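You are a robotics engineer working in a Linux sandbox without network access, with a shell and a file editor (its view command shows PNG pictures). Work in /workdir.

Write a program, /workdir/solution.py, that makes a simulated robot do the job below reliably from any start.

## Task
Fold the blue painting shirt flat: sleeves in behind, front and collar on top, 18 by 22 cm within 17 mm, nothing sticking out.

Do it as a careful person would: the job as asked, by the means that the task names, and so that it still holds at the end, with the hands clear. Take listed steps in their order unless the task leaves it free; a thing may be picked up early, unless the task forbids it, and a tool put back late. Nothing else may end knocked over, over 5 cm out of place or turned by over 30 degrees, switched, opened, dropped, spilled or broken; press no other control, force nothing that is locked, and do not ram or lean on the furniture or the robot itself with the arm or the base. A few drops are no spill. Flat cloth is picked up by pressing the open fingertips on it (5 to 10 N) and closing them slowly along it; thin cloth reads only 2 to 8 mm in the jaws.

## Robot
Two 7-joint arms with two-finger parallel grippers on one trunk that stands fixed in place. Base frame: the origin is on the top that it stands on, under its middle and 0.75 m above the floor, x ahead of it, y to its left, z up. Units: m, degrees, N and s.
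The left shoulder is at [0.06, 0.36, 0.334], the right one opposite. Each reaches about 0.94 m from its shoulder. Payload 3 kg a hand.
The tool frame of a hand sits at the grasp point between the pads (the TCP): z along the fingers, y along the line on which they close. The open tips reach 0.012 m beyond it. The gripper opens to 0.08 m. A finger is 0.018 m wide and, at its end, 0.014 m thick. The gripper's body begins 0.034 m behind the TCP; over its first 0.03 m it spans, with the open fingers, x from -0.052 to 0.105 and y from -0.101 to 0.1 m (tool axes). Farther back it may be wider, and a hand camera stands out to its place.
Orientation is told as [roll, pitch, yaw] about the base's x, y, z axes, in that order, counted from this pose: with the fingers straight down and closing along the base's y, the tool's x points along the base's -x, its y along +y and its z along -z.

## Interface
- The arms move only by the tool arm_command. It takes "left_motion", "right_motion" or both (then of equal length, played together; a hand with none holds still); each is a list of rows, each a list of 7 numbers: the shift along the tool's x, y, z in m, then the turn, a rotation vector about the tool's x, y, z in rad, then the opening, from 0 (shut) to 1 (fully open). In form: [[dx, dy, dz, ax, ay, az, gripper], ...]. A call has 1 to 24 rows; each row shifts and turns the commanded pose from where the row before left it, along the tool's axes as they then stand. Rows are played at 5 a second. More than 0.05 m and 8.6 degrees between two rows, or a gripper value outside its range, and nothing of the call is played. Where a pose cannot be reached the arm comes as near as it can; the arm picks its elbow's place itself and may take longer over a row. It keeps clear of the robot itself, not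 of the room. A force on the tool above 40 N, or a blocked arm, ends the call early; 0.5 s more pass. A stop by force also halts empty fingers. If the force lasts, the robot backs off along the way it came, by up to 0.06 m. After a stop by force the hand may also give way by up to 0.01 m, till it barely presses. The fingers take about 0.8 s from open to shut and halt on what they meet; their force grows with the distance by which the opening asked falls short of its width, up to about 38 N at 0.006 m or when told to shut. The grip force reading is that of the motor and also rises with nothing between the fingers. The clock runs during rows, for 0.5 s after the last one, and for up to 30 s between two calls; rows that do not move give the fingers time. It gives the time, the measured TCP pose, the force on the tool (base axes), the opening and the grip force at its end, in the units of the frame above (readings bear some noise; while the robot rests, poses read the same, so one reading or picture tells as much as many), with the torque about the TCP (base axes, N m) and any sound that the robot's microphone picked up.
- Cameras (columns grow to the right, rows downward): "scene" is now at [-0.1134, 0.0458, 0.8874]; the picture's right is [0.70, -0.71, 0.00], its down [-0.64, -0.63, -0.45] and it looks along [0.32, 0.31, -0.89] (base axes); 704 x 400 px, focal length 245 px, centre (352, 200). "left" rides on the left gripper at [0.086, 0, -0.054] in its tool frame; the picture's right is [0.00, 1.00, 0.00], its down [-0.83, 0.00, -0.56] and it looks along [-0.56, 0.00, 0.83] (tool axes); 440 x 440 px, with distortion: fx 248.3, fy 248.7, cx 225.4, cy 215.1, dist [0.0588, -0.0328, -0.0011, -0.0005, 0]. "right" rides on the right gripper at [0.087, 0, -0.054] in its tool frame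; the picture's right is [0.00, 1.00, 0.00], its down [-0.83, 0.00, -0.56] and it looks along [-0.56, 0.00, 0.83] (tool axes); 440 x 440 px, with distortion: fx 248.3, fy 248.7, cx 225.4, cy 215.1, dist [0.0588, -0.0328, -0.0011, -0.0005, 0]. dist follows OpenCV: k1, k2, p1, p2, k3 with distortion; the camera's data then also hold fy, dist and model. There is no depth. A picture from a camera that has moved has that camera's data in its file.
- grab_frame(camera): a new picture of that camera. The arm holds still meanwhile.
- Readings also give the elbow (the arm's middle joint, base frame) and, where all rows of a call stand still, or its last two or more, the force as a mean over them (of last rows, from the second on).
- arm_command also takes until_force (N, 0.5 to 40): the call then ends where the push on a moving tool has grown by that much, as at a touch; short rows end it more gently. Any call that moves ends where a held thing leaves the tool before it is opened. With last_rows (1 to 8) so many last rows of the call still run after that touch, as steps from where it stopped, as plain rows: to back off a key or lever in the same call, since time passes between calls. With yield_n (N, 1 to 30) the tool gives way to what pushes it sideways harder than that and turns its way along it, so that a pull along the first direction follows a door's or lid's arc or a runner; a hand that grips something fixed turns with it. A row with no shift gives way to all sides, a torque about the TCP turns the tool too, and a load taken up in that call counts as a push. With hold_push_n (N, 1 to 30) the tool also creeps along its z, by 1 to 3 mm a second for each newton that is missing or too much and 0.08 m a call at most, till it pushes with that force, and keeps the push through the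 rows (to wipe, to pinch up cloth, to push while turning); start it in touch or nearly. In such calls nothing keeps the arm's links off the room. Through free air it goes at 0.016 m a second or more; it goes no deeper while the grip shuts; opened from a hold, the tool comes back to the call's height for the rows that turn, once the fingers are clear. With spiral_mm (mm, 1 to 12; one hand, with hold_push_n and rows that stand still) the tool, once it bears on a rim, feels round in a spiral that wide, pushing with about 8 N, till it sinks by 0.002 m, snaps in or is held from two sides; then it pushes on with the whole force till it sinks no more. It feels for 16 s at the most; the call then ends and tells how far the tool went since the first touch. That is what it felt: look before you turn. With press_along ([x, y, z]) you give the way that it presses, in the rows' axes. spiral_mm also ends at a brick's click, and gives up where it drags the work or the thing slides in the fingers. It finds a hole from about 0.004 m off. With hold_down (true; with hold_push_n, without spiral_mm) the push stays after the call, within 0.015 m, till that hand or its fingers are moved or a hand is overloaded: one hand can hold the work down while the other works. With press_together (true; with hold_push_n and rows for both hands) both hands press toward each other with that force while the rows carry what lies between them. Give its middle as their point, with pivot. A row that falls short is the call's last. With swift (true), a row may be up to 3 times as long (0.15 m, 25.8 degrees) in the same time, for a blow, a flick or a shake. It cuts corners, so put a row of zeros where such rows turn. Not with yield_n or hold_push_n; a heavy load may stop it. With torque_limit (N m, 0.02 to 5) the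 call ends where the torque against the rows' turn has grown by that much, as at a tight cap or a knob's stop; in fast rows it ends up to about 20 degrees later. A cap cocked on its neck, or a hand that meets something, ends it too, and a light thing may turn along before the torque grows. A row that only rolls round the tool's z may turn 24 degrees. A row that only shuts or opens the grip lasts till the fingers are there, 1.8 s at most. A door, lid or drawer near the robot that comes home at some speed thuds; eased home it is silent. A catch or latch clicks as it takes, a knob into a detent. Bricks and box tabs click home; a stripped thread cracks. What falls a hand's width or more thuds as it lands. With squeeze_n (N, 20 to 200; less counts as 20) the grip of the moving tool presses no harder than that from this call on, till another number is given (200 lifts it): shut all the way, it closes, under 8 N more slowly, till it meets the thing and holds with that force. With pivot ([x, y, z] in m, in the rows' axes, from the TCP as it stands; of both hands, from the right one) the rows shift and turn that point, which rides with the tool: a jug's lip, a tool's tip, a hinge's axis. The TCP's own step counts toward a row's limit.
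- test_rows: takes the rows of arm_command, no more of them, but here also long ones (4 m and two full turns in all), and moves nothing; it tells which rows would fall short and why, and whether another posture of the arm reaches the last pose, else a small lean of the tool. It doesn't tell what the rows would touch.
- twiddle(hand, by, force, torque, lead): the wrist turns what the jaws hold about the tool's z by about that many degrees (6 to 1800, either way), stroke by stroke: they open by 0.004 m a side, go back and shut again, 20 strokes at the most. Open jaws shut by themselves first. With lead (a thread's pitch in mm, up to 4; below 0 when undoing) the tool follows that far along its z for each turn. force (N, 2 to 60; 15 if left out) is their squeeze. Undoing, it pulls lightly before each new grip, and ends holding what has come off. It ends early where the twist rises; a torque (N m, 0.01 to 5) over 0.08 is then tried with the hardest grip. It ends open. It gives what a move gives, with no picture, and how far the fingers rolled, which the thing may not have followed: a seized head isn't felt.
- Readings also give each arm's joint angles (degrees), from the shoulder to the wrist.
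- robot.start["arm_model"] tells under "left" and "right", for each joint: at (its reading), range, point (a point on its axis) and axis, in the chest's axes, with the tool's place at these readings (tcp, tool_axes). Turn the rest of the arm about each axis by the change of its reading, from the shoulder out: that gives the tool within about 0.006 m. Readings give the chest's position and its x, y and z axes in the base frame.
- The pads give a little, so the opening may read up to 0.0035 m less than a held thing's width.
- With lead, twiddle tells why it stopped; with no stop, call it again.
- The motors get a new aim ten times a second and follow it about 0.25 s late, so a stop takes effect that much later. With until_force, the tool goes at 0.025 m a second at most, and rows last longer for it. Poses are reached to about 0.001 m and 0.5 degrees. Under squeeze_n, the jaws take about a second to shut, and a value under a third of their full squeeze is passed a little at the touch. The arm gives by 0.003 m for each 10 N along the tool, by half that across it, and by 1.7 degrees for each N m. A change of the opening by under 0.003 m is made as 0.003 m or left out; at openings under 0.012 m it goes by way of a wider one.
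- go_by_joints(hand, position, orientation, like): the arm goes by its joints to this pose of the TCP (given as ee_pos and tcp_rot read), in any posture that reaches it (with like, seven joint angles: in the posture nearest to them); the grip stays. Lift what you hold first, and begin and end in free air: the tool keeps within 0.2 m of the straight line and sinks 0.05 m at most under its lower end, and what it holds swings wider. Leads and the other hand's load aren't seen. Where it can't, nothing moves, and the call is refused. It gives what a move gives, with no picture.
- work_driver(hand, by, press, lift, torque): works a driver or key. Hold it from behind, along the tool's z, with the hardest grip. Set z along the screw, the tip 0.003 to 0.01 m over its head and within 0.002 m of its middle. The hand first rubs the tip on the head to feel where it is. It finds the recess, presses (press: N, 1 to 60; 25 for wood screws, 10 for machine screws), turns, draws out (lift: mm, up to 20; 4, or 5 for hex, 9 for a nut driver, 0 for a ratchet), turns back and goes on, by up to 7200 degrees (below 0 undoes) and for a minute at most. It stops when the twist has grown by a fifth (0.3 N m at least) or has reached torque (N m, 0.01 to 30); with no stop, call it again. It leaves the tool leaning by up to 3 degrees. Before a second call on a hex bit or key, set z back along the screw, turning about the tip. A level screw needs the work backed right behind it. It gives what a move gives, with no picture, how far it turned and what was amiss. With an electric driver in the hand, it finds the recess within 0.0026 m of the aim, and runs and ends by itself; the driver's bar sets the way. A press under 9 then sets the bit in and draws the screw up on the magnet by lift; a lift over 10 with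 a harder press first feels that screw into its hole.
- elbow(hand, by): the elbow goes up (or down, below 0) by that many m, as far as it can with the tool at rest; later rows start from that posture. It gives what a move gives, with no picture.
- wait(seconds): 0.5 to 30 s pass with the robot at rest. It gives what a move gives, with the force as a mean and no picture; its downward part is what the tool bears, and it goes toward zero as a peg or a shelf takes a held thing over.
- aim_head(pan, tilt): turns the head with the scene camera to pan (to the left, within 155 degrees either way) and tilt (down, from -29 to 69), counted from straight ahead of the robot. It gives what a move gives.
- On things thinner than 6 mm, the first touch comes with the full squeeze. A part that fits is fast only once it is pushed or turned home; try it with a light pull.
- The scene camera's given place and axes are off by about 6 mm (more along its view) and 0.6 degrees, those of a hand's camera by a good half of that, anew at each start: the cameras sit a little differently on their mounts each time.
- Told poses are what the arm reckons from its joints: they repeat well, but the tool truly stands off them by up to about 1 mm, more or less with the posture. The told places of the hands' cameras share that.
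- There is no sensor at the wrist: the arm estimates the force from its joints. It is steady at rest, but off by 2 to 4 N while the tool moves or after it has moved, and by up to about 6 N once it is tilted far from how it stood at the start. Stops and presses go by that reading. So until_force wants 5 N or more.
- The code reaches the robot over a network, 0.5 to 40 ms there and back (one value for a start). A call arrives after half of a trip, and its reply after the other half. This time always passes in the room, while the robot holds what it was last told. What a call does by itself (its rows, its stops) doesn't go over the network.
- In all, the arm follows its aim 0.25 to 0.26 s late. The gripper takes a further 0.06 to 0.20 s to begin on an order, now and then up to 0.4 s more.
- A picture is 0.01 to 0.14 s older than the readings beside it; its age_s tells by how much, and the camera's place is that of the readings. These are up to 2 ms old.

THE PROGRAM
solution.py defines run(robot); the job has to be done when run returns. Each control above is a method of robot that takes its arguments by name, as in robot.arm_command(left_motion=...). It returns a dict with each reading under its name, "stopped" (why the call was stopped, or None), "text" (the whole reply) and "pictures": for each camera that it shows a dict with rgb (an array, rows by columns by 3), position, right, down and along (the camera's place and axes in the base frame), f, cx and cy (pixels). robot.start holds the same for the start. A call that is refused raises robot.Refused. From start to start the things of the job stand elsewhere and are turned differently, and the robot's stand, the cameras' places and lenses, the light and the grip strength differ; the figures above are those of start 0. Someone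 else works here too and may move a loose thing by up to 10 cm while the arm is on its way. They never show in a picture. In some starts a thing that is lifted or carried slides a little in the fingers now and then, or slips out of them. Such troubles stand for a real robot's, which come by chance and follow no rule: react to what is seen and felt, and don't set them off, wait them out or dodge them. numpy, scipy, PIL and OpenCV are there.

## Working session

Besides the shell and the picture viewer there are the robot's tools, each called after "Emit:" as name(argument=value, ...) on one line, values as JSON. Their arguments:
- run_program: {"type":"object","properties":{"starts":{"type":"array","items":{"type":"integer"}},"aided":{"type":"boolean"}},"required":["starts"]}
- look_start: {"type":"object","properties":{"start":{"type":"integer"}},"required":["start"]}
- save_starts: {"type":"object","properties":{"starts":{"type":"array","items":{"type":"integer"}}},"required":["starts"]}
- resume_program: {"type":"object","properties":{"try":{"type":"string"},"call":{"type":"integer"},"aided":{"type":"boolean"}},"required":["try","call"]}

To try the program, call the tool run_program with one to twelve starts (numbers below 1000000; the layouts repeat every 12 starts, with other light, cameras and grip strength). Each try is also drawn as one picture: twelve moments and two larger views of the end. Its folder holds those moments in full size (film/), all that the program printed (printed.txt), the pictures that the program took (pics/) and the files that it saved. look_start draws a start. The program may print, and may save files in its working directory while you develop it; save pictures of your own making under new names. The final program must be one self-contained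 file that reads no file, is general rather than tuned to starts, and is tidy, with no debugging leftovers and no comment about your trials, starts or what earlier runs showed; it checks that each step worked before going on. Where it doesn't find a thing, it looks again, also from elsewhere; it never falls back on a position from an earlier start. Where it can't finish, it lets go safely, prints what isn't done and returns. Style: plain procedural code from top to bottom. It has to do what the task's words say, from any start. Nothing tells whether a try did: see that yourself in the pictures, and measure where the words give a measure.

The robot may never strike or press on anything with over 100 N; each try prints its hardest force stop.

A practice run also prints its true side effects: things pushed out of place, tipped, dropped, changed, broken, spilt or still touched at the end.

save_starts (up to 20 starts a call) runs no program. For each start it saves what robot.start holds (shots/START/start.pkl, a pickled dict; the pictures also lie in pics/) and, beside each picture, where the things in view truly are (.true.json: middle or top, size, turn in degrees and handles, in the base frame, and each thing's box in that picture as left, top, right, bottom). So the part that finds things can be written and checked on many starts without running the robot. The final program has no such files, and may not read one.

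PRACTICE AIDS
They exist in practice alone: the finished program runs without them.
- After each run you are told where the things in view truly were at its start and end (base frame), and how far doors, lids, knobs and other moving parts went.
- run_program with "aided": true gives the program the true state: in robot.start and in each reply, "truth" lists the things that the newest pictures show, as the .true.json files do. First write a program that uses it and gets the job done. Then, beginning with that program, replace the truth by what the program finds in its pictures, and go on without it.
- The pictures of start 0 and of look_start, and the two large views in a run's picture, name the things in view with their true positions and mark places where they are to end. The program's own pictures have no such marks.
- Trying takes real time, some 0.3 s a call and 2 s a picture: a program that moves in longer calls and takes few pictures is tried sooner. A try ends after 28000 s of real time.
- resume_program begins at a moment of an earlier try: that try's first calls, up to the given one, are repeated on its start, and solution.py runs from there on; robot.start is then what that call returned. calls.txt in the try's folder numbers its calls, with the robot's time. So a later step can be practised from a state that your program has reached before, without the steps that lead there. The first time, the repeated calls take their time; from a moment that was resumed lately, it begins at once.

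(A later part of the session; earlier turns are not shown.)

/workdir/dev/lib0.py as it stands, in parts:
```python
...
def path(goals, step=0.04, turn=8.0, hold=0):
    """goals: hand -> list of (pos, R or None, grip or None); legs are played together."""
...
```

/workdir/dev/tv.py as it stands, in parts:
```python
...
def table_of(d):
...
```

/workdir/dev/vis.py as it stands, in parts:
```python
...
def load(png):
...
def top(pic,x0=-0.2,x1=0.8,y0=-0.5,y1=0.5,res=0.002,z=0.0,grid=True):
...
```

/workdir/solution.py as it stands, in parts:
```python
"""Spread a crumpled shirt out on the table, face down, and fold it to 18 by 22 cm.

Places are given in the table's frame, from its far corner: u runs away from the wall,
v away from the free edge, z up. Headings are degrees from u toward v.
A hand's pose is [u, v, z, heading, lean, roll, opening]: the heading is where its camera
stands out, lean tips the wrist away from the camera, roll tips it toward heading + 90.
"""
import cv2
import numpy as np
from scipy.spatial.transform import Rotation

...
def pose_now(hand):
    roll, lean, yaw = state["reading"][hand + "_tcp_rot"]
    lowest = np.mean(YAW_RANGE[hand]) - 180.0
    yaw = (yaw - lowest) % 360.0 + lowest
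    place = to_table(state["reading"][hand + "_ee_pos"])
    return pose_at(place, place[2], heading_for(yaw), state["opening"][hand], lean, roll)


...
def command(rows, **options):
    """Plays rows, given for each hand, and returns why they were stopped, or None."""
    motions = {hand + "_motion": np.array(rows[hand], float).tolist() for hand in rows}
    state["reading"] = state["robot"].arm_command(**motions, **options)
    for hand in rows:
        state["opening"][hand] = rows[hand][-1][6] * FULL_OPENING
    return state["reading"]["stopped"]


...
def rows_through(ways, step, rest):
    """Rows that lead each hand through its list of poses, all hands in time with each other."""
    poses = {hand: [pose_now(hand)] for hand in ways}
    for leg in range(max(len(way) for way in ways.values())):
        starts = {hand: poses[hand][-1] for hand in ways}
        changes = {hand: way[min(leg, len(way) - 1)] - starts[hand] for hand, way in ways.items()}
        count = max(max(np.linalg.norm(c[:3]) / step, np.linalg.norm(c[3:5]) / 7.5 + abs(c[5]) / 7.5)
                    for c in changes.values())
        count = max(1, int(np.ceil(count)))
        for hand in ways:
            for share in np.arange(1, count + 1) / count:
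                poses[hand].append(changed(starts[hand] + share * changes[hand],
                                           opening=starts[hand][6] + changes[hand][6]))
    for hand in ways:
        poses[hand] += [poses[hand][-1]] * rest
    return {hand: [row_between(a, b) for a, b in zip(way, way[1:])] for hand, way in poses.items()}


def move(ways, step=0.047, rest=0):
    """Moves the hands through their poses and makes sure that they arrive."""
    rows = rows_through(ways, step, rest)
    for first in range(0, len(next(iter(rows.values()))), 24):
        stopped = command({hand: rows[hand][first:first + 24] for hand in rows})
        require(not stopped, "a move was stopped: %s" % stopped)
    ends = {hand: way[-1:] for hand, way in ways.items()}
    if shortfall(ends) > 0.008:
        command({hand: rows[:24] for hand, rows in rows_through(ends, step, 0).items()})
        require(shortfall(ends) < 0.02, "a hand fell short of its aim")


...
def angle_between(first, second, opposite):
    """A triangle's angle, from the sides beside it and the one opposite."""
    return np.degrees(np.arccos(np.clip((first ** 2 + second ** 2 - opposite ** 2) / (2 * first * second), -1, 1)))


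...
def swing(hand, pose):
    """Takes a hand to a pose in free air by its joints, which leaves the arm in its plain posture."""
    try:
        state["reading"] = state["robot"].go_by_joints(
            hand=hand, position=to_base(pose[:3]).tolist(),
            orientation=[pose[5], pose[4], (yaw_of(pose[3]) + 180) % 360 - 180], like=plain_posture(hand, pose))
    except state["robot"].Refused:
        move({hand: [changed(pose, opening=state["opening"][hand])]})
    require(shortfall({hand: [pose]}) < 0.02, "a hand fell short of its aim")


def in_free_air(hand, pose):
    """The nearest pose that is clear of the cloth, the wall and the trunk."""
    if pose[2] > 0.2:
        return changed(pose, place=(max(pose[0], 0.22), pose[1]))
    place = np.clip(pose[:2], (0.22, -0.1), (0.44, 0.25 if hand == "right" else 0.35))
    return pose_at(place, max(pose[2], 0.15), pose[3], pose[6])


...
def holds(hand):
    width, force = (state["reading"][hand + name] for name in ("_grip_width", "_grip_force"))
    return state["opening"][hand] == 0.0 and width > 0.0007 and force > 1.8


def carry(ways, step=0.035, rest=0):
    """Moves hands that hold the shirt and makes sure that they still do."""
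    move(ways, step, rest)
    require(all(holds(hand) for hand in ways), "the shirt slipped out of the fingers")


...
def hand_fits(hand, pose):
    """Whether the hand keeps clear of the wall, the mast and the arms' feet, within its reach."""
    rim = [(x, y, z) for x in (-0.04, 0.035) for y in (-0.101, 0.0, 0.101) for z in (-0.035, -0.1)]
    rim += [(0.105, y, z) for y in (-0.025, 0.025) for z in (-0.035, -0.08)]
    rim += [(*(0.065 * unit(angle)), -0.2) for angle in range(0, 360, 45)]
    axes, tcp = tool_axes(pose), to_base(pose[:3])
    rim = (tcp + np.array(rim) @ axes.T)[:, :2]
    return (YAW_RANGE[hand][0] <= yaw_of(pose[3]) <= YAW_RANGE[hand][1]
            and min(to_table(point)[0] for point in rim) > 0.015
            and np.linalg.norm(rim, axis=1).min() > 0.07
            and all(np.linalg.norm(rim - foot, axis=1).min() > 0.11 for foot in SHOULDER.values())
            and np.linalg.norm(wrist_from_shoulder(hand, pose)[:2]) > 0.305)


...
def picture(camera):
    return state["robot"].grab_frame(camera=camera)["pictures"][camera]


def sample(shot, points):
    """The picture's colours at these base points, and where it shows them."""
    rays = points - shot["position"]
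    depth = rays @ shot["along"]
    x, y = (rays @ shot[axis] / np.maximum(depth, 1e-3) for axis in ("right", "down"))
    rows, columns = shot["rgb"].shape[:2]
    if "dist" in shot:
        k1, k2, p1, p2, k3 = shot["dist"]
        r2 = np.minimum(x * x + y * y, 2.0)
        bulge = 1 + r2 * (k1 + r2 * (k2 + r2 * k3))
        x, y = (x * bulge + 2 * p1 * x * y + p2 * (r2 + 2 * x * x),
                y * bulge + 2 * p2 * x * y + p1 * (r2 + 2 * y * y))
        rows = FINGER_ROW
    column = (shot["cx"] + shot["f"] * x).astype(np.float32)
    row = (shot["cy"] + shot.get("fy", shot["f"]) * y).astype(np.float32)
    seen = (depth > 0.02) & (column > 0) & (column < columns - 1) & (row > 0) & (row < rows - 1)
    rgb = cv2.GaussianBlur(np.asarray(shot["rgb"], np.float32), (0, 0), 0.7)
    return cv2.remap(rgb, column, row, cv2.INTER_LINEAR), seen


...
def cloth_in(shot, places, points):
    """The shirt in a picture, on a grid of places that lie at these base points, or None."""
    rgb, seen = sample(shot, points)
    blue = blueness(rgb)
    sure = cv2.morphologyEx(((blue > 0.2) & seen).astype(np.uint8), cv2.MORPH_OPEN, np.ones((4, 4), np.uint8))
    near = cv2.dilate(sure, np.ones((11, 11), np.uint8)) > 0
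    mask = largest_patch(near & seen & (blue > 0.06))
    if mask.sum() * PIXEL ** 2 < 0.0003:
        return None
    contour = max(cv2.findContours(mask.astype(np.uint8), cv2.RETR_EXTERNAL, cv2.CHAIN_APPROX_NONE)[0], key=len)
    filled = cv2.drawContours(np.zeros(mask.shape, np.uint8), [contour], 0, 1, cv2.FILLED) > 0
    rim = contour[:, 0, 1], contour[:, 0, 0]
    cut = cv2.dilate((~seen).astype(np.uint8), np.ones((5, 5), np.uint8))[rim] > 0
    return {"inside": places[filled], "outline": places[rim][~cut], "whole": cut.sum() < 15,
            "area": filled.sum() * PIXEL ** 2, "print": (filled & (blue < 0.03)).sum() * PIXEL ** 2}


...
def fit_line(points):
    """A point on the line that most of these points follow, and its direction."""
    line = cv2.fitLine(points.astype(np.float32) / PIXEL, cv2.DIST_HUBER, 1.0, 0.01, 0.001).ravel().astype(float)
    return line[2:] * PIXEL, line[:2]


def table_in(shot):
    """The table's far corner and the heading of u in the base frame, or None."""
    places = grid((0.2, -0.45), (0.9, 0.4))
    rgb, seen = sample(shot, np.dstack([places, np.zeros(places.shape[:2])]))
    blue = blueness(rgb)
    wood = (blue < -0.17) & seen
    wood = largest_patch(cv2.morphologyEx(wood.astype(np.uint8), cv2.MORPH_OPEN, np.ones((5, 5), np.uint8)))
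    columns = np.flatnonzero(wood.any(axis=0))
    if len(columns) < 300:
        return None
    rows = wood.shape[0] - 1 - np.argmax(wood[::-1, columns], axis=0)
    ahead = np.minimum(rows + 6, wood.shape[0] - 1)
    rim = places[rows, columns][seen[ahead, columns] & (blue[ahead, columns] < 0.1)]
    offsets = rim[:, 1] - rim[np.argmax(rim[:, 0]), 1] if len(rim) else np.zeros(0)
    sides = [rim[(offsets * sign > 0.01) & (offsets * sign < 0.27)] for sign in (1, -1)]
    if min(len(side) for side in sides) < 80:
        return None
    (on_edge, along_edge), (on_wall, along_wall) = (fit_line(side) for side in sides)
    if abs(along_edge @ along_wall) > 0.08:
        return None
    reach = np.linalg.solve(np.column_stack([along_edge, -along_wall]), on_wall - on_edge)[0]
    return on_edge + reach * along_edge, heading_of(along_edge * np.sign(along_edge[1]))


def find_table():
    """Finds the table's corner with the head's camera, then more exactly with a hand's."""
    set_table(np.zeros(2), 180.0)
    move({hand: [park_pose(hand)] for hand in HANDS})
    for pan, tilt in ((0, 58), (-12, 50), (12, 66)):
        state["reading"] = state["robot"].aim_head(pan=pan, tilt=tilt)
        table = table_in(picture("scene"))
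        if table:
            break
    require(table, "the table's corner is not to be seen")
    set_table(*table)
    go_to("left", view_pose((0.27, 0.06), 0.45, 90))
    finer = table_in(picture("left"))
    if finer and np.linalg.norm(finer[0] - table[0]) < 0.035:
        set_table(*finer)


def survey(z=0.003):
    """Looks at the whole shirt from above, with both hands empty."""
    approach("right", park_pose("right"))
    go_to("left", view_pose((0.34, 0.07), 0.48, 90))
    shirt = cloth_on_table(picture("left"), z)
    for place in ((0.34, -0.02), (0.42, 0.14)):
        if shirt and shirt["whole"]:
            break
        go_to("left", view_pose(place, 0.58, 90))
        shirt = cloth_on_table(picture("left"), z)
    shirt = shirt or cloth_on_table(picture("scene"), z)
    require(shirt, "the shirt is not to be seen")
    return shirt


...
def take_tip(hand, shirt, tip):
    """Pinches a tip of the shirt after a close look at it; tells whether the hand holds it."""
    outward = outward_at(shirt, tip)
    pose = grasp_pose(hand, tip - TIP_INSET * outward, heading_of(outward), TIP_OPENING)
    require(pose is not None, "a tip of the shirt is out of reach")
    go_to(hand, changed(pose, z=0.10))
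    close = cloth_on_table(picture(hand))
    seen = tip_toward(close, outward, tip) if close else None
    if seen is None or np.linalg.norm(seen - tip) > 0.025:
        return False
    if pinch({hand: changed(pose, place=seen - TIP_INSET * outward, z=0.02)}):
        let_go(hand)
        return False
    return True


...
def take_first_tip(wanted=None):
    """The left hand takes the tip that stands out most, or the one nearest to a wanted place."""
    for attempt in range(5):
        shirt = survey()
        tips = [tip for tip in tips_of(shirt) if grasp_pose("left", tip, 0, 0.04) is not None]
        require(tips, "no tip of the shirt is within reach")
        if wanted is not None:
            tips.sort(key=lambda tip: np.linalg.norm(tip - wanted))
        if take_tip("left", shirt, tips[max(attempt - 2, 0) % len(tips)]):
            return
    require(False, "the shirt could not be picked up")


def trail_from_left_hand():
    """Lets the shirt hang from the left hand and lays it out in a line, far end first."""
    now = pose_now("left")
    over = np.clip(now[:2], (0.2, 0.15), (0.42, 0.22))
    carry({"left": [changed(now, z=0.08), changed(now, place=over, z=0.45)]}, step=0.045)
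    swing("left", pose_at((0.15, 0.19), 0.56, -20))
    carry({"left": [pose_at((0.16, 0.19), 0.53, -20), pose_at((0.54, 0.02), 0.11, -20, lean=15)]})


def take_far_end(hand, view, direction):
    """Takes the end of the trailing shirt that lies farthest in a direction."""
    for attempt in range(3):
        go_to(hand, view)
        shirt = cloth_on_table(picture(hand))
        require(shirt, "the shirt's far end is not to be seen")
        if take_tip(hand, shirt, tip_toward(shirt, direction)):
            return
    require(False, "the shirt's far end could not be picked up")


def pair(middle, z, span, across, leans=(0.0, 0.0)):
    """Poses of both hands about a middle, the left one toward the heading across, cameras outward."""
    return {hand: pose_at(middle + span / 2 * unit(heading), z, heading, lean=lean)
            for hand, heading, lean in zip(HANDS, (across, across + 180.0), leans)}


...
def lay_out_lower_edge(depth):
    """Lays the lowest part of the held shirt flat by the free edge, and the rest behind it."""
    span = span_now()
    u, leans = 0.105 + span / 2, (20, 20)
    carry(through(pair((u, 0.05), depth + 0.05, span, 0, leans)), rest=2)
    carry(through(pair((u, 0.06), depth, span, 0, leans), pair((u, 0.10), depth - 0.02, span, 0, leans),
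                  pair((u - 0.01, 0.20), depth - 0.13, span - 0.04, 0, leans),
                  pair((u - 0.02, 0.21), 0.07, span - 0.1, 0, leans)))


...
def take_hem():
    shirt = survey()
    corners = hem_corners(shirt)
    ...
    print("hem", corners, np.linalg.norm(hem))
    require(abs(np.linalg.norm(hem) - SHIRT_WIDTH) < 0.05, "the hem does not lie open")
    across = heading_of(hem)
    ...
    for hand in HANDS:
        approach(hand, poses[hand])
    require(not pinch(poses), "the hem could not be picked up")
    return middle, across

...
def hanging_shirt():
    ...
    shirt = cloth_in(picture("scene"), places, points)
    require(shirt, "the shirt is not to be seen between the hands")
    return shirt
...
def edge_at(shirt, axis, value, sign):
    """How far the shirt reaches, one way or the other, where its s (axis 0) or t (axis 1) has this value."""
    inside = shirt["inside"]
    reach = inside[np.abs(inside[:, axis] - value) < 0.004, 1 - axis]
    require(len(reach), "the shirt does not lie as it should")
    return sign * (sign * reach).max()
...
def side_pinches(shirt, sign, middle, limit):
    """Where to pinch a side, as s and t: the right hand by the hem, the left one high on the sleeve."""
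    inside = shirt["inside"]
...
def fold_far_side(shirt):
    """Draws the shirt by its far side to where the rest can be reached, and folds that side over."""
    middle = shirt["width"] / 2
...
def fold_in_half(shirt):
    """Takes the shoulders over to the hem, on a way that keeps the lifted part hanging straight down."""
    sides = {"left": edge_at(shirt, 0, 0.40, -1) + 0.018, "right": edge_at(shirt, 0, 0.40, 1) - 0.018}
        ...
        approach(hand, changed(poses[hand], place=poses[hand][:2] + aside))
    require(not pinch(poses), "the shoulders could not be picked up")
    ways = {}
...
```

View /workdir/pics/m1.png

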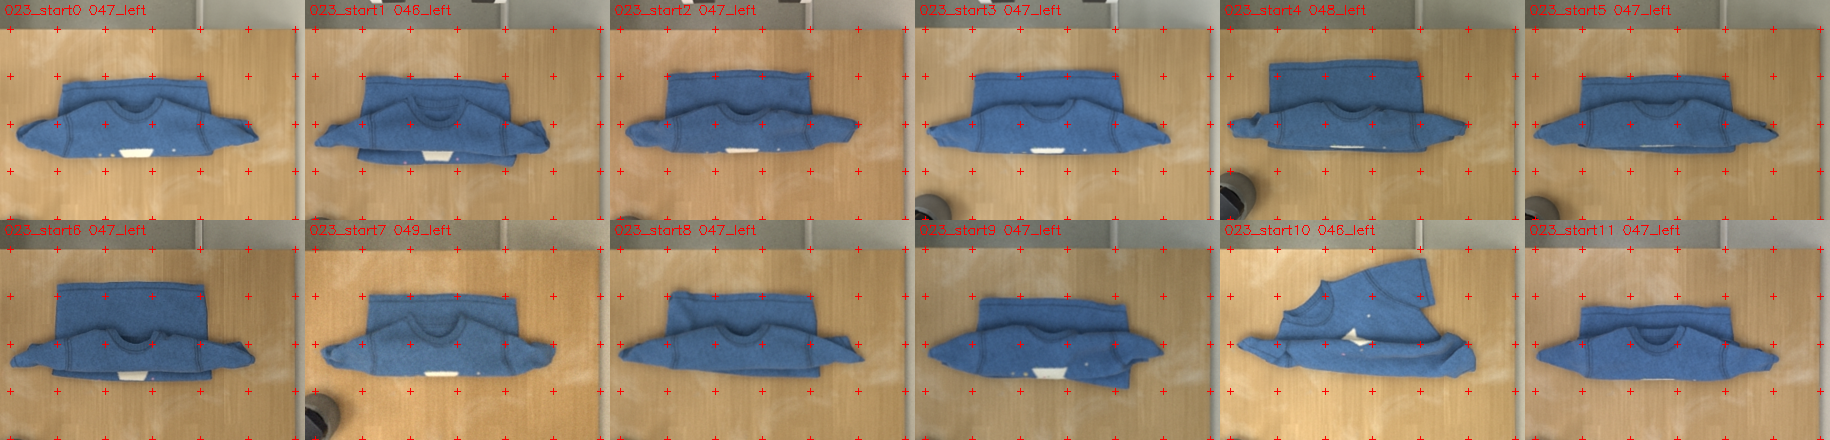

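```bash
cd /workdir; cat > dev/main.py <<'EOF'
"""Spread a crumpled shirt out on the table, face down, and fold it to 18 by 22 cm.

The shirt is held up by its sleeves, regrasped at the hem and laid out flat. Then its sides
are folded in and its shoulders are taken over to the hem, which brings front and collar on top.

Places are given in the table's frame, from its far corner: u runs away from the wall,
v away from the free edge, z up. Headings are degrees from u toward v.
A hand's pose is [u, v, z, heading, lean, roll, opening]: the heading is where its camera
stands out, lean tips the wrist away from the camera, roll tips it toward heading + 90.
"""
import cv2
import numpy as np
from scipy.spatial.transform import Rotation

FOLDED_SIZE, TOLERANCE = np.array([0.18, 0.22]), 0.017
SHIRT_WIDTH, SHIRT_LENGTH, SHIRT_SPAN = 0.32, 0.44, 0.52
STRIP_WIDTH = 0.175

HEAP, FLAT, ONE_SIDE_IN, BOTH_SIDES_IN, FOLDED = range(5)
MOST_STEPS = 30

HANDS = ("left", "right")
SHOULDER = {"left": (0.06, 0.36), "right": (0.06, -0.36)}
SHOULDER_HEIGHT, UPPER_ARM, FOREARM, WRIST_OFFSET, HAND_LENGTH = 0.334, 0.3266, 0.3928, 0.088, 0.207
YAW_RANGE = {"left": (-205, 85), "right": (-85, 205)}
PARK = {"left": (0.37, 0.36, 0.42, -30), "right": (0.30, -0.32, 0.45, 45)}
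FULL_OPENING = 0.08
TIP_OPENING, TIP_INSET = 0.024, 0.009
EDGE_OPENING, EDGE_INSET = 0.032, 0.005

CAMERA_IN_TOOL = np.array([0.086, 0.0, -0.054])
CAMERA_LEAN = 34.0
FINGER_ROW = 283
PIXEL = 0.001

state = {}


# ---------------------------------------------------------------- frames

def require(condition, complaint):
    if not condition:
        raise RuntimeError(complaint)


def unit(heading):
    return np.array([np.cos(np.radians(heading)), np.sin(np.radians(heading))])


def heading_of(vector):
    return float(np.degrees(np.arctan2(vector[1], vector[0])))


def normalised(vector):
    return vector / max(np.linalg.norm(vector), 1e-9)


def set_table(corner, heading):
    state["corner"] = np.append(corner, 0.0)
    state["heading"] = heading
    state["axes"] = Rotation.from_euler("z", heading, degrees=True).as_matrix()


def to_base(point):
    return state["corner"] + np.asarray(point) @ state["axes"].T


def to_table(point):
    point = np.asarray(point, float)
    size = len(point)
    return (point - state["corner"][:size]) @ state["axes"][:size, :size]


def yaw_of(heading):
    return heading + state["heading"] - 180.0


def heading_for(yaw):
    return yaw - state["heading"] + 180.0


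def tool_axes(pose):
    angles = [pose[5], pose[4], yaw_of(pose[3])]
    return Rotation.from_euler("xyz", angles, degrees=True).as_matrix() @ np.diag([-1.0, 1.0, -1.0])


def pose_at(place, z, heading, opening=0.0, lean=0.0, roll=0.0):
    return np.array([place[0], place[1], z, heading, lean, roll, opening], float)


def pose_now(hand):
    roll, lean, yaw = state["reading"][hand + "_tcp_rot"]
    lowest = np.mean(YAW_RANGE[hand]) - 180.0
    yaw = (yaw - lowest) % 360.0 + lowest
    place = to_table(state["reading"][hand + "_ee_pos"])
    return pose_at(place, place[2], heading_for(yaw), state["opening"][hand], lean, roll)


def changed(pose, place=None, z=None, opening=None):
    pose = pose.copy()
    for index, value in ((slice(0, 2), place), (2, z), (6, opening)):
        if value is not None:
            pose[index] = value
    return pose


def park_pose(hand):
    x, y, z, yaw = PARK[hand]
    return pose_at(to_table([x, y]), z, heading_for(yaw), FULL_OPENING)


def pair(middle, z, span, across, leans=(0.0, 0.0)):
    """Poses of both hands about a middle, the left one toward the heading across, cameras outward."""
    return {hand: pose_at(middle + span / 2 * unit(heading), z, heading, lean=lean)
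            for hand, heading, lean in zip(HANDS, (across, across + 180.0), leans)}


def through(*pairs):
    return {hand: [poses[hand] for poses in pairs] for hand in HANDS}


def span_now():
    return np.linalg.norm(pose_now("left")[:3] - pose_now("right")[:3])


# ---------------------------------------------------------------- moving

def command(rows, **options):
    """Plays rows, given for each hand, and returns why they were stopped, or None."""
    motions = {hand + "_motion": np.array(rows[hand], float).tolist() for hand in rows}
    state["reading"] = state["robot"].arm_command(**motions, **options)
    for hand in rows:
        state["opening"][hand] = rows[hand][-1][6] * FULL_OPENING
    return state["reading"]["stopped"]


def row_between(start, end):
    axes = tool_axes(start)
    shift = axes.T @ (to_base(end[:3]) - to_base(start[:3]))
    turn = Rotation.from_matrix(axes.T @ tool_axes(end)).as_rotvec()
    return [*shift, *turn, min(max(end[6] / FULL_OPENING, 0.0), 1.0)]


def rows_through(ways, step, rest=0):
    """Rows that lead each hand through its list of poses, all hands in time with each other."""
    poses = {hand: [pose_now(hand)] for hand in ways}
    for aims in zip(*ways.values()):
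        changes = {hand: aim - poses[hand][-1] for hand, aim in zip(ways, aims)}
        count = max(max(np.linalg.norm(change[:3]) / step, (np.linalg.norm(change[3:5]) + abs(change[5])) / 7.5)
                    for change in changes.values())
        count = max(1, int(np.ceil(count)))
        for hand, aim in zip(ways, aims):
            poses[hand] += [changed(aim - changes[hand] * left / count, opening=aim[6])
                            for left in reversed(range(count))]
    for way in poses.values():
        way += way[-1:] * rest
    return {hand: [row_between(a, b) for a, b in zip(way, way[1:])] for hand, way in poses.items()}


def shortfall(poses):
    return max(np.linalg.norm(pose_now(hand)[:3] - pose[:3]) for hand, pose in poses.items())


def is_at(hand, pose):
    return shortfall({hand: pose}) < 0.005 and np.abs(pose - pose_now(hand))[3:6].max() < 2


def move(ways, step=0.047, rest=0):
    """Moves the hands through their poses and makes sure that they arrive."""
    rows = rows_through(ways, step, rest)
    for first in range(0, len(next(iter(rows.values()))), 24):
        stopped = command({hand: rows[hand][first:first + 24] for hand in rows})
        require(not stopped, "a move was stopped: %s" % stopped)
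    require(shortfall({hand: way[-1] for hand, way in ways.items()}) < 0.025, "a hand fell short of its aim")


def wrist_from_shoulder(hand, pose):
    return to_base(pose[:3]) - HAND_LENGTH * tool_axes(pose)[:, 2] - (*SHOULDER[hand], SHOULDER_HEIGHT)


def angle_between(first, second, opposite):
    """A triangle's angle, from the sides beside it and the one opposite."""
    return np.degrees(np.arccos(np.clip((first ** 2 + second ** 2 - opposite ** 2) / (2 * first * second), -1, 1)))


def plain_posture(hand, pose):
    """Joint angles for about this pose: elbow up, a little to the side that spares the first joint's end stop."""
    wrist = wrist_from_shoulder(hand, pose)
    side, twist = (1, 5.0) if hand == "right" else (-1, 14.0)
    azimuth = heading_of(wrist)
    reach = np.array([np.linalg.norm(wrist[:2]) - WRIST_OFFSET, wrist[2]])
    shoulder = 75.4 - heading_of(reach) - angle_between(UPPER_ARM, np.linalg.norm(reach), FOREARM)
    elbow = min(206.7 - angle_between(UPPER_ARM, FOREARM, np.linalg.norm(reach)), 173.0)
    return [side * azimuth - twist, shoulder, twist, elbow, 0.0, 180.0 - shoulder - elbow,
            side * (azimuth - yaw_of(pose[3]))]


def swing(hand, pose):
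    """Takes a hand to a pose in free air by its joints, which leaves the arm in its plain posture."""
    state["reading"] = state["robot"].go_by_joints(
        hand=hand, position=to_base(pose[:3]).tolist(),
        orientation=[pose[5], pose[4], (yaw_of(pose[3]) + 180) % 360 - 180], like=plain_posture(hand, pose))
    require(shortfall({hand: pose}) < 0.025, "a hand fell short of its aim")


def in_free_air(hand, pose):
    """The nearest pose that is clear of the cloth, the wall and the trunk."""
    if pose[2] > 0.2:
        return changed(pose, place=(max(pose[0], 0.22), pose[1]))
    place = np.clip(pose[:2], (0.22, -0.1), (0.44, 0.25 if hand == "right" else 0.35))
    return pose_at(place, max(pose[2], 0.15), pose[3], pose[6])


def approach(hand, pose):
    """Takes an empty hand through free air to near a pose, if need be from above and its own side."""
    now, aim = pose_now(hand), in_free_air(hand, pose)
    if not is_at(hand, in_free_air(hand, now)):
        move({hand: [changed(now, z=max(now[2], 0.08)), in_free_air(hand, now)]})
    if is_at(hand, aim):
        return
    try:
        swing(hand, aim)
    except state["robot"].Refused:
        aside = 0.06 * normalised(to_table(SHOULDER[hand]) - aim[:2])
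        swing(hand, changed(aim, place=aim[:2] + aside, z=aim[2] + 0.14))
        move({hand: [aim]})


def go_to(hand, pose):
    if not is_at(hand, pose):
        approach(hand, pose)
    if not is_at(hand, pose):
        move({hand: [pose]})


# ---------------------------------------------------------------- holding cloth

def holds(hand):
    width, force = (state["reading"][hand + name] for name in ("_grip_width", "_grip_force"))
    return state["opening"][hand] == 0.0 and 0.0007 < width < 0.016 and force > 1.8


def carry(ways, step=0.035, rest=0):
    """Moves hands that hold the shirt and makes sure that they still do."""
    move(ways, step, rest)
    require(all(holds(hand) for hand in ways), "the shirt slipped out of the fingers")


def let_go(*hands, shift=(0.0, 0.0)):
    """Opens the hands, shifting them by so much meanwhile, and draws them straight up."""
    opened = {hand: changed(pose_now(hand), place=pose_now(hand)[:2] + shift, opening=0.03) for hand in hands}
    move({hand: [pose, pose, changed(pose, z=pose[2] + 0.03), changed(pose, z=pose[2] + 0.07)]
          for hand, pose in opened.items()})


def pinch(poses):
    """Presses the open fingertips on the cloth at these poses and shuts them along it; tells whether all hold."""
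    move({hand: [changed(pose, z=0.06), changed(pose, z=pose[2] + 0.014)] for hand, pose in poses.items()})
    command(rows_through({hand: [changed(pose, z=0.011)] for hand, pose in poses.items()}, 0.005), until_force=6)
    command({hand: [[0, 0, 0, 0, 0, 0, opening / FULL_OPENING]
                    for opening in (pose[6], *np.linspace(pose[6], 0.0125, 5), 0.0, 0.0)]
             for hand, pose in poses.items()}, hold_push_n=7)
    if all(holds(hand) for hand in poses):
        return True
    let_go(*poses)
    return False


def put_down():
    """Opens the hands; what hangs from them is first laid down well inside the table's edges."""
    shut = [hand for hand in HANDS if state["opening"][hand] == 0.0]
    bearers = [hand for hand in shut if holds(hand) and pose_now(hand)[2] > 0.13][:1]
    others = [hand for hand in shut if hand not in bearers]
    if others:
        let_go(*others)
    for bearer in bearers:
        other = HANDS[1 - HANDS.index(bearer)]
        approach(other, park_pose(other))
        now = pose_now(bearer)
        move({bearer: [pose_at((0.24, 0.17), now[2], now[3]), pose_at((0.42, 0.19), 0.07, now[3])]})
        let_go(bearer)


def hand_fits(hand, pose):
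    """Whether the hand keeps clear of the wall, the mast and the arms' feet, within its reach."""
    rim = [(x, y, z) for x in (-0.04, 0.035) for y in (-0.101, 0.0, 0.101) for z in (-0.035, -0.1)]
    rim += [(0.105, y, z) for y in (-0.025, 0.025) for z in (-0.035, -0.08)]
    rim += [(*(0.065 * unit(angle)), -0.2) for angle in range(0, 360, 45)]
    rim = (to_base(pose[:3]) + np.array(rim) @ tool_axes(pose).T)[:, :2]
    return (YAW_RANGE[hand][0] <= yaw_of(pose[3]) <= YAW_RANGE[hand][1]
            and min(to_table(point)[0] for point in rim) > 0.015
            and np.linalg.norm(rim, axis=1).min() > 0.07
            and all(np.linalg.norm(rim - foot, axis=1).min() > 0.11 for foot in SHOULDER.values())
            and np.linalg.norm(wrist_from_shoulder(hand, pose)[:2]) > 0.32)


def tip_pose(hand, place, heading):
    """The pose for a pinch at this place that fits, with its heading nearest to the one wished, or None."""
    for turn in sorted(range(-180, 180, 15), key=abs):
        for lean in (0, 15, 30):
            for lap in (0, -360, 360):
                pose = pose_at(place, 0.02, heading + turn + lap, TIP_OPENING, lean)
                if hand_fits(hand, pose):
                    return pose
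    return None


# ---------------------------------------------------------------- seeing

def picture(camera):
    return state["robot"].grab_frame(camera=camera)["pictures"][camera]


def sample(shot, points):
    """The picture's colours at these base points, and where it shows them."""
    rays = points - shot["position"]
    depth = rays @ shot["along"]
    x, y = (rays @ shot[axis] / np.maximum(depth, 1e-3) for axis in ("right", "down"))
    rows, columns = shot["rgb"].shape[:2]
    if "dist" in shot:
        k1, k2, p1, p2, k3 = shot["dist"]
        r2 = np.minimum(x * x + y * y, 2.0)
        bulge = 1 + r2 * (k1 + r2 * (k2 + r2 * k3))
        x, y = (x * bulge + 2 * p1 * x * y + p2 * (r2 + 2 * x * x),
                y * bulge + 2 * p2 * x * y + p1 * (r2 + 2 * y * y))
        rows = FINGER_ROW
    column = (shot["cx"] + shot["f"] * x).astype(np.float32)
    row = (shot["cy"] + shot.get("fy", shot["f"]) * y).astype(np.float32)
    seen = (depth > 0.02) & (column > 0) & (column < columns - 1) & (row > 0) & (row < rows - 1)
    rgb = cv2.GaussianBlur(np.asarray(shot["rgb"], np.float32), (0, 0), 0.7)
    return cv2.remap(rgb, column, row, cv2.INTER_LINEAR), seen


def grid(low, high):
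    first, second = (np.arange(a, b, PIXEL) for a, b in zip(low, high))
    return np.stack(np.meshgrid(first, second, indexing="ij"), axis=-1)


def blueness(rgb):
    return (rgb[..., 2] - rgb[..., 0]) / (rgb[..., 2] + rgb[..., 0] + 12.0)


def largest_patch(mask):
    count, labels, stats, _ = cv2.connectedComponentsWithStats(mask.astype(np.uint8))
    return labels == 1 + np.argmax(stats[1:, cv2.CC_STAT_AREA]) if count > 1 else mask


def area_of(places):
    return len(places) * PIXEL ** 2


def area_within(places, low, high):
    return area_of(places[((places > low) & (places < high)).all(axis=1)])


def cloth_in(shot, places, points):
    """The shirt in a picture, on a grid of places that lie at these base points, or None.

    It is given by the places inside it, those on its outline and the pale ones in its hull, which show its print.
    """
    rgb, seen = sample(shot, points)
    blue = blueness(rgb)
    sure = cv2.morphologyEx(((blue > 0.2) & seen).astype(np.uint8), cv2.MORPH_OPEN, np.ones((4, 4), np.uint8))
    near = cv2.dilate(sure, np.ones((11, 11), np.uint8)) > 0
    mask = largest_patch(near & seen & (blue > 0.06))
    if area_of(places[mask]) < 0.0003:
        return None
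    contour = max(cv2.findContours(mask.astype(np.uint8), cv2.RETR_EXTERNAL, cv2.CHAIN_APPROX_NONE)[0], key=len)
    filled, hull = (cv2.drawContours(np.zeros(mask.shape, np.uint8), [line], 0, 1, cv2.FILLED) > 0
                    for line in (contour, cv2.convexHull(contour)))
    rim = contour[:, 0, 1], contour[:, 0, 0]
    cut = cv2.dilate((~seen).astype(np.uint8), np.ones((5, 5), np.uint8))[rim] > 0
    if cut.sum() > len(cut) - 20:
        return None
    return {"inside": places[filled], "outline": places[rim][~cut], "pale": places[hull & (blue < 0.03)],
            "whole": cut.sum() < 15}


def cloth_on_table(shot, z=0.003):
    places = grid((-0.01, -0.15), (0.78, 0.62))
    return cloth_in(shot, places, to_base(np.dstack([places, np.full(places.shape[:2], z)])))


def cloth_between_hands():
    """The hanging shirt, by distance from the right hand and depth under the hands."""
    start, end = (to_base(pose_now(hand)[:3]) for hand in ("right", "left"))
    places = grid((-0.15, -0.04), (span_now() + 0.15, start[2]))
    points = start + places[..., :1] * normalised(end - start) - places[..., 1:] * np.array([0.0, 0.0, 1.0])
    shirt = cloth_in(picture("scene"), places, points)
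    require(shirt, "the shirt is not to be seen between the hands")
    return dict(shirt, span=span_now(), depth=shirt["outline"][:, 1].max())


def view_pose(place, height):
    """The pose in which a hand's camera looks straight down from over this place."""
    pose = pose_at(place, height, 90.0, FULL_OPENING, CAMERA_LEAN)
    pose[:3] -= state["axes"].T @ tool_axes(pose) @ CAMERA_IN_TOOL
    return pose


def fit_line(points):
    """A point on the line that most of these points follow, and its direction."""
    line = cv2.fitLine(points.astype(np.float32) / PIXEL, cv2.DIST_HUBER, 1.0, 0.01, 0.001).ravel().astype(float)
    return line[2:] * PIXEL, line[:2]


def table_in(shot):
    """The table's far corner and the heading of u in the base frame, or None."""
    places = grid((0.2, -0.45), (0.9, 0.4))
    rgb, seen = sample(shot, np.dstack([places, np.zeros(places.shape[:2])]))
    blue = blueness(rgb)
    wood = (blue < -0.17) & seen
    wood = largest_patch(cv2.morphologyEx(wood.astype(np.uint8), cv2.MORPH_OPEN, np.ones((5, 5), np.uint8)))
    columns = np.flatnonzero(wood.any(axis=0))
    if len(columns) < 300:
        return None
    rows = wood.shape[0] - 1 - np.argmax(wood[::-1, columns], axis=0)
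    ahead = np.minimum(rows + 6, wood.shape[0] - 1)
    rim = places[rows, columns][seen[ahead, columns] & (blue[ahead, columns] < 0.1)]
    offsets = rim[:, 1] - rim[np.argmax(rim[:, 0]), 1] if len(rim) else np.zeros(0)
    sides = [rim[(offsets * sign > 0.01) & (offsets * sign < 0.27)] for sign in (1, -1)]
    if min(len(side) for side in sides) < 80:
        return None
    (on_edge, along_edge), (on_wall, along_wall) = (fit_line(side) for side in sides)
    if abs(along_edge @ along_wall) > 0.08:
        return None
    reach = np.linalg.solve(np.column_stack([along_edge, -along_wall]), on_wall - on_edge)[0]
    return on_edge + reach * along_edge, heading_of(along_edge * np.sign(along_edge[1]))


def find_table():
    """Finds the table's corner with the head's camera, then more exactly with a hand's."""
    set_table(np.zeros(2), 180.0)
    move({hand: [park_pose(hand)] for hand in HANDS})
    for pan, tilt in ((0, 58), (-12, 50), (12, 66)):
        state["reading"] = state["robot"].aim_head(pan=pan, tilt=tilt)
        table = table_in(picture("scene"))
        if table:
            break
    require(table, "the table's corner is not to be seen")
    set_table(*table)
    go_to("left", view_pose((0.27, 0.06), 0.45))
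    finer = table_in(picture("left"))
    if finer and np.linalg.norm(finer[0] - table[0]) < 0.035:
        set_table(*finer)


def survey():
    """Looks at the whole shirt from above, with both hands empty."""
    approach("right", park_pose("right"))
    for place, height in (((0.34, 0.07), 0.48), ((0.34, -0.02), 0.58), ((0.42, 0.12), 0.58)):
        go_to("left", view_pose(place, height))
        shirt = cloth_on_table(picture("left"))
        if shirt and shirt["whole"]:
            break
    shirt = shirt or cloth_on_table(picture("scene"))
    require(shirt, "the shirt is not to be seen")
    return shirt


# ---------------------------------------------------------------- spreading the shirt out

def tip_toward(outline, direction):
    reach = outline @ direction
    return outline[reach > reach.max() - 0.001].mean(axis=0)


def take_tip(hand, shirt, tip):
    """Pinches a tip of the shirt after a close look at it; tells whether the hand holds it."""
    inside = shirt["inside"]
    outward = normalised(tip - inside[np.linalg.norm(inside - tip, axis=1) < 0.035].mean(axis=0))
    pose = tip_pose(hand, tip - TIP_INSET * outward, heading_of(outward))
    require(pose is not None, "a tip of the shirt is out of reach")
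    go_to(hand, changed(pose, z=0.10))
    close = cloth_on_table(picture(hand))
    near = close["outline"][np.linalg.norm(close["outline"] - tip, axis=1) < 0.035] if close else []
    if len(near) == 0 or np.linalg.norm(tip_toward(near, outward) - tip) > 0.025:
        return False
    return pinch({hand: changed(pose, place=tip_toward(near, outward) - TIP_INSET * outward)})


def tips_for_left_hand(shirt, wanted):
    """The corners of the shirt's hull within reach: first those that stand out most, or lie by a wanted place."""
    hull = cv2.convexHull((shirt["outline"] / PIXEL).astype(np.float32))
    tips = [tip for tip in cv2.approxPolyDP(hull, 6, True)[:, 0].astype(float) * PIXEL
            if tip[1] > 0.015 and np.linalg.norm(tip - pose_now("right")[:2]) > 0.15
            and tip_pose("left", tip, 0.0) is not None]
    if wanted is None:
        return sorted(tips, key=lambda tip: -np.linalg.norm(tip - shirt["inside"].mean(axis=0)))
    return sorted(tips, key=lambda tip: np.linalg.norm(tip - wanted))


def take_first_tip(shirt, wanted):
    for attempt in range(5):
        tips = tips_for_left_hand(shirt, wanted)
        require(tips, "no tip of the shirt is within reach")
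        if take_tip("left", shirt, tips[max(attempt - 1, 0) % len(tips)]):
            return
        shirt = survey()
    raise RuntimeError("the shirt could not be picked up")


def trail_from_left_hand():
    """Lets the shirt hang from the left hand and lays it out in a line, far end first."""
    move({"right": [park_pose("right")]})
    now = pose_now("left")
    over = np.clip(now[:2], (0.2, 0.15), (0.42, 0.19))
    carry({"left": [changed(now, z=0.08), changed(now, place=over, z=0.45)]}, step=0.045)
    swing("left", pose_at((0.15, 0.19), 0.56, -20))
    carry({"left": [pose_at((0.16, 0.19), 0.53, -20), pose_at((0.54, 0.02), 0.11, -20, lean=15)]})


def take_far_end(hand, view, heading):
    """Takes the end of the shirt that lies farthest toward a heading, while the other hand keeps its hold."""
    for _ in range(3):
        go_to(hand, view)
        shirt = cloth_on_table(picture(hand))
        require(shirt, "the shirt's far end is not to be seen")
        on_table = shirt["outline"][shirt["outline"][:, 1] > 0.012]
        require(len(on_table), "the shirt's far end hangs over the table's edge")
        if take_tip(hand, shirt, tip_toward(on_table, unit(heading))):
            return
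    raise RuntimeError("the shirt's far end could not be picked up")


def hold_up():
    """Holds the shirt up before the head's camera, taut between the hands, and tells how it hangs."""
    middle, across = to_table([0.35, -0.01]), heading_for(-90.0)
    raised = {hand: changed(pose_now(hand), z=max(pose_now(hand)[2], 0.11)) for hand in HANDS}
    carry(through(raised, pair(middle, 0.52, np.clip(span_now(), 0.24, 0.42), across)), step=0.04)
    command(rows_through(through(pair(middle, 0.52, SHIRT_SPAN, across)), 0.012), until_force=5)
    carry(through(pair(middle, 0.52, span_now() - 0.012, across)), rest=2)
    return cloth_between_hands()


def hangs_by_sleeves(hanging):
    """Whether the body hangs down at its full width, midway between the hands."""
    middle, depth = hanging["span"] / 2, hanging["depth"]
    body = area_within(hanging["inside"], (middle - 0.12, depth - 0.15), (middle + 0.12, depth - 0.07))
    return hanging["span"] > 0.41 and 0.29 < depth < 0.42 and body > 0.93 * 0.24 * 0.08


def shows_front(hanging):
    middle = hanging["span"] / 2
    return area_within(hanging["pale"], (middle - 0.06, 0.04), (middle + 0.06, 0.22)) > 0.0008


def lay_out_lower_edge(hanging):
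    """Lays the lowest part of the held shirt flat by the free edge, and the rest behind it."""
    span, depth = hanging["span"], np.clip(hanging["depth"], 0.22, 0.47)
    u, leans = 0.105 + max(span, 0.44) / 2, (20, 20)
    carry(through(pair((u, 0.05), depth + 0.05, span, 0, leans)), rest=2)
    carry(through(pair((u, 0.06), depth, span, 0, leans), pair((u, 0.10), depth - 0.02, span, 0, leans),
                  pair((u - 0.01, 0.20), depth - 0.13, max(span - 0.04, 0.23), 0, leans),
                  pair((u - 0.02, 0.21), 0.07, max(span - 0.1, 0.23), 0, (10, 10))))


def change_hem_for_sleeve(hanging):
    """Held by a sleeve and the hem's opposite corner, the shirt sags toward the hem, where its other sleeve lies."""
    if hanging["inside"][:, 0].mean() < hanging["span"] / 2:
        let_go("right")
        take_far_end("right", view_pose((0.22, 0.08), 0.32), -135)
    else:
        let_go("left")
        take_far_end("left", view_pose((0.42, 0.06), 0.42), -45)


def lay_out_hem(shirt):
    """Regrasps the shirt till it hangs by its sleeves with the front to the robot, and lays its hem out."""
    wanted = None
    for _ in range(4):
        take_first_tip(shirt, wanted)
        trail_from_left_hand()
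        take_far_end("right", view_pose((0.22, 0.14), 0.30), 170)
        hanging = hold_up()
        lay_out_lower_edge(hanging)
        if hanging["span"] > 0.41 and not hangs_by_sleeves(hanging):
            change_hem_for_sleeve(hanging)
            hanging = hold_up()
            lay_out_lower_edge(hanging)
        wanted = pose_now("right")[:2]
        let_go(*HANDS)
        if hangs_by_sleeves(hanging) and shows_front(hanging):
            return
        shirt = survey()
    raise RuntimeError("the sleeves were not found")


def take_hem():
    """Pinches both corners of the edge that lies nearest to the table's free edge."""
    for _ in range(3):
        outline = survey()["outline"]
        left, right = tip_toward(outline, unit(-60)), tip_toward(outline, unit(-120))
        width, across = np.linalg.norm(left - right), heading_of(left - right)
        require(abs(width - SHIRT_WIDTH) < 0.05 and abs(across) < 20, "the hem does not lie open")
        middle = (left + right) / 2 + EDGE_INSET * unit(across + 90)
        poses = {hand: changed(pose, opening=EDGE_OPENING)
                 for hand, pose in pair(middle, 0.014, width - 0.028, across, (12, 0)).items()}
        for hand in HANDS:
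            approach(hand, poses[hand])
        if pinch(poses):
            return middle, across
    raise RuntimeError("the hem could not be picked up")


def lay_flat(middle, across):
    """Lifts the shirt by its hem and draws it down flat on its front, with the hem toward the wall."""
    span, start = SHIRT_WIDTH - 0.032, np.array([0.36, 0.21])
    turns = [pair(middle + share * (start - middle), 0.47, span, across + share * (-90 - across), (0, 22 * share))
             for share in (0.33, 0.67, 1.0)]
    carry(through(pair(middle, 0.05, span_now(), across, (12, 0)),
                  pair(middle + (0, 0.06), 0.40, span, across), *turns), step=0.04)
    for hand in HANDS:
        swing(hand, turns[-1][hand])
    way = [(0.36, 0.47, 22), (0.5, 0.46, 22), (0.5, 0.425, 22), (0.48, 0.39, 22), (0.3, 0.21, 32), (0.115, 0.032, 15)]
    carry(through(*(pair((u, start[1]), z, span, -90, (0, lean)) for u, z, lean in way)), step=0.048)
    let_go(*HANDS)


# ---------------------------------------------------------------- folding

def lengthwise(shirt):
    """The shirt in its own frame, or None: s runs from the hem to the collar, t from its far side to its near one."""
    outline = shirt["outline"]
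    lowest = np.percentile(outline[:, 0], 5)
    band = outline[(outline[:, 0] > lowest + 0.04) & (outline[:, 0] < lowest + 0.22)]
    if len(band) < 300:
        return None
    (far, along), (near, along_near) = (fit_line(band[sign * (band[:, 1] - band[:, 1].mean()) >= 0])
                                        for sign in (-1, 1))
    heading, near_heading = (heading_of(line * np.sign(line[0])) for line in (along, along_near))
    if abs(heading) > 8 or abs(near_heading - heading) > 5:
        return None
    axes = np.array([unit(heading), unit(heading + 90)])
    width, local = (near - far) @ axes[1], (outline - far) @ axes.T
    hem = local[(local[:, 0] < 0) & (np.abs(local[:, 1] - width / 2) < 0.4 * width), 0]
    if len(hem) == 0:
        return None
    origin = far + np.median(hem) * axes[0]
    lying = {name: (shirt[name] - origin) @ axes.T for name in ("outline", "inside", "pale")}
    return dict(lying, origin=origin, axes=axes, heading=heading, width=width, length=lying["outline"][:, 0].max())


def place_on(lying, s, t):
    return lying["origin"] + np.array([s, t]) @ lying["axes"]


def edge_at(lying, axis, value, sign):
    """How far the shirt reaches, one way or the other, where its s (axis 0) or t (axis 1) has this value."""
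    inside = lying["inside"]
    reach = inside[np.abs(inside[:, axis] - value) < 0.004, 1 - axis]
    require(len(reach), "the shirt does not lie as it should")
    return sign * (sign * reach).max()


def side_spots(lying, sign, middle, limit):
    """Where to pinch a side, as s and t: the right hand by the hem, the left one high on the sleeve."""
    upper = lying["inside"][lying["inside"][:, 0] > 0.33]
    t = middle + sign * min((sign * (upper[:, 1] - middle)).max() - 0.012, limit)
    return {"left": np.array([edge_at(lying, 1, t - sign * 0.012, 1) - 0.022, t]),
            "right": np.array([0.018, edge_at(lying, 0, 0.025, sign) - sign * EDGE_INSET])}


def arc_over(starts, ends):
    """Carries both hands over from their starts to their ends, and lets go there."""
    ways = {}
    for hand in HANDS:
        stretch = ends[hand] - starts[hand]
        ways[hand] = [changed(pose_now(hand), place=starts[hand] + (1 - np.cos(angle)) / 2 * stretch,
                              z=0.02 + 0.009 * angle / np.pi + 0.4 * np.linalg.norm(stretch) * np.sin(angle))
                      for angle in np.linspace(0, np.pi, 9)[1:]]
    carry(ways, step=0.03)
    let_go(*HANDS)


def fold_far_side(lying):
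    """Draws the shirt by its far side to where the rest can be reached, and folds that side over."""
    middle = lying["width"] / 2
    spots = side_spots(lying, -1, middle, min(0.2, place_on(lying, 0.35, middle)[1] - 0.024))
    poses = {hand: pose_at(place_on(lying, *spots[hand]), 0.016, lying["heading"], EDGE_OPENING) for hand in HANDS}
    for hand in HANDS:
        approach(hand, poses[hand])
    require(pinch(poses), "the far side could not be picked up")
    crease, origin = middle - STRIP_WIDTH / 2, np.array([0.088, 0.115 - middle])
    held = {hand: spots[hand] + (0, EDGE_OPENING / 2) for hand in HANDS}
    starts = {hand: origin + held[hand] for hand in HANDS}
    carry({hand: [changed(pose_now(hand), z=0.024), pose_at(starts[hand], 0.024, 0)] for hand in HANDS}, step=0.015)
    arc_over(starts, {hand: origin + (held[hand][0], 2 * crease - held[hand][1]) for hand in HANDS})


def fold_near_side(lying):
    """Folds the near side over; the slack makes up for the cloth that each pinch gathers."""
    spots = side_spots(lying, 1, STRIP_WIDTH / 2, 0.205)
    poses = {hand: pose_at(place_on(lying, *spots[hand]), 0.016, lying["heading"] + turn, EDGE_OPENING)
             for hand, turn in zip(HANDS, (-160, 0))}
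    go_to("right", changed(poses["right"], z=0.1))
    approach("left", poses["left"])
    require(pinch(poses), "the near side could not be picked up")
    held = {hand: spots[hand] - (0, EDGE_OPENING / 2) for hand in HANDS}
    arc_over({hand: place_on(lying, *held[hand]) for hand in HANDS},
             {hand: place_on(lying, held[hand][0], 2 * STRIP_WIDTH + slack - held[hand][1])
              for hand, slack in zip(HANDS, (0.03, 0.006))})


def fold_in_half(lying):
    """Takes the shoulders over to the hem, on a way that keeps the lifted part hanging straight down."""
    poses, ways = {}, {}
    for hand, sign, aside in (("left", -1, (-0.18, -0.08)), ("right", 1, (-0.04, 0.08))):
        t = edge_at(lying, 0, 0.40, sign) - sign * 0.018
        s = edge_at(lying, 1, t, 1) - 0.009
        heading = lying["heading"] + sign * 90
        # The roll brings the outer fingertip down to the table while the inner one stands on the layers.
        poses[hand] = pose_at(place_on(lying, s, t), 0.018, heading, 0.034, roll=-sign * 4)
        approach(hand, changed(poses[hand], place=poses[hand][:2] + aside))
        held = s - 0.017
        stretch = 2 * held - lying["length"] - 0.014
        ways[hand] = [pose_at(place_on(lying, held - share * stretch, t), z + rise * stretch, heading, roll=sign * roll)
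                      for share, rise, z, roll in ((0.02, 0.06, 0.02, 0), (0.42, 0.45, 0.02, 20),
                                                   (0.58, 0.45, 0.02, 20), (1.0, 0.0, 0.033, 0))]
        ways[hand][-1][0] = max(ways[hand][-1][0], 0.118)
    require(pinch(poses), "the shoulders could not be picked up")
    carry(ways, step=0.025)
    let_go(*HANDS, shift=(-0.01, 0.0))
    move({hand: [changed(pose_now(hand), place=pose_now(hand)[:2] + (0.11, aside), z=0.15)]
          for hand, aside in zip(HANDS, (-0.06, 0.05))})


# ---------------------------------------------------------------- checking

def box_of(shirt):
    """The least rectangle round the shirt: its middle, its width and length, and how far bits stick out each way."""
    middle, _, angle = cv2.minAreaRect((shirt["outline"] / PIXEL).astype(np.float32))
    local = shirt["inside"] @ np.array([unit(angle), unit(angle + 90)]).T
    local = local[:, np.argsort(np.ptp(local, axis=0))]
    proud = []
    for axis in (0, 1):
        bands = np.floor(local[:, 1 - axis] / 0.005)
        reaches = np.array([[(sign * local[bands == band, axis]).max() for band in np.unique(bands)]
                            for sign in (-1, 1)])
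        proud.append((reaches.max(axis=1) - np.percentile(reaches, 70, axis=1)).max())
    return np.array(middle) * PIXEL, np.ptp(local, axis=0), proud


def is_folded():
    """Looks closely at the bundle: it has its size, nothing sticks out and the print lies on top."""
    go_to("left", view_pose((0.23, 0.1), 0.42))
    shirt = cloth_on_table(picture("left"), 0.012)
    if not shirt:
        return False
    middle, size, proud = box_of(shirt)
    return (np.abs(size - FOLDED_SIZE).max() < TOLERANCE - 0.003 and max(proud) < 0.012
            and area_of(shirt["inside"]) > 0.7 * size.prod()
            and area_within(shirt["pale"], middle - (0.1, 0.07), middle + (0.1, 0.07)) > 0.003)


def lies_as(stage, shirt):
    """Whether the shirt lies as it should at a stage, within the reach of the next one."""
    if stage == FOLDED:
        return area_of(shirt["inside"]) < 0.05 and is_folded()
    lying = lengthwise(shirt)
    widths = {FLAT: (0.3, 0.34), ONE_SIDE_IN: (0.232, 0.272), BOTH_SIDES_IN: (0.16, 0.195)}[stage]
    if not (lying and widths[0] < lying["width"] < widths[1] and abs(lying["length"] - SHIRT_LENGTH) < 0.025
            and 0.055 < lying["origin"][0] < 0.125 and 0.01 < lying["origin"][1] < 0.09):
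        return False
    low, high = (0.03, 0.02), (0.35, lying["width"] - 0.02)
    if area_within(lying["pale"], low, high) > 0.0005:
        return False
    if stage == FLAT:
        return area_of(lying["inside"]) > 0.128
    if stage == ONE_SIDE_IN:
        return lying["outline"][:, 1].min() > -0.01
    _, size, proud = box_of(shirt)
    return abs(size[0] - FOLDED_SIZE[0]) < TOLERANCE - 0.003 and proud[0] < 0.012


def stage_reached(aim, shirt):
    """The stage aimed at if the shirt lies so, else the one before it if it still lies so, else a heap."""
    for stage in (aim, aim - 1):
        if stage > HEAP and lies_as(stage, shirt):
            return stage
    return HEAP


# ---------------------------------------------------------------- the job

def advance(stage, shirt):
    if stage == HEAP:
        lay_out_hem(shirt)
        lay_flat(*take_hem())
    elif stage == FLAT:
        fold_far_side(lengthwise(shirt))
    elif stage == ONE_SIDE_IN:
        fold_near_side(lengthwise(shirt))
    else:
        fold_in_half(lengthwise(shirt))


def fold_shirt():
    """Looks at the shirt and takes it a stage further till it is folded; a spoilt fold is begun anew."""
    aim, misses = HEAP, 0
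    for step in range(MOST_STEPS):
        try:
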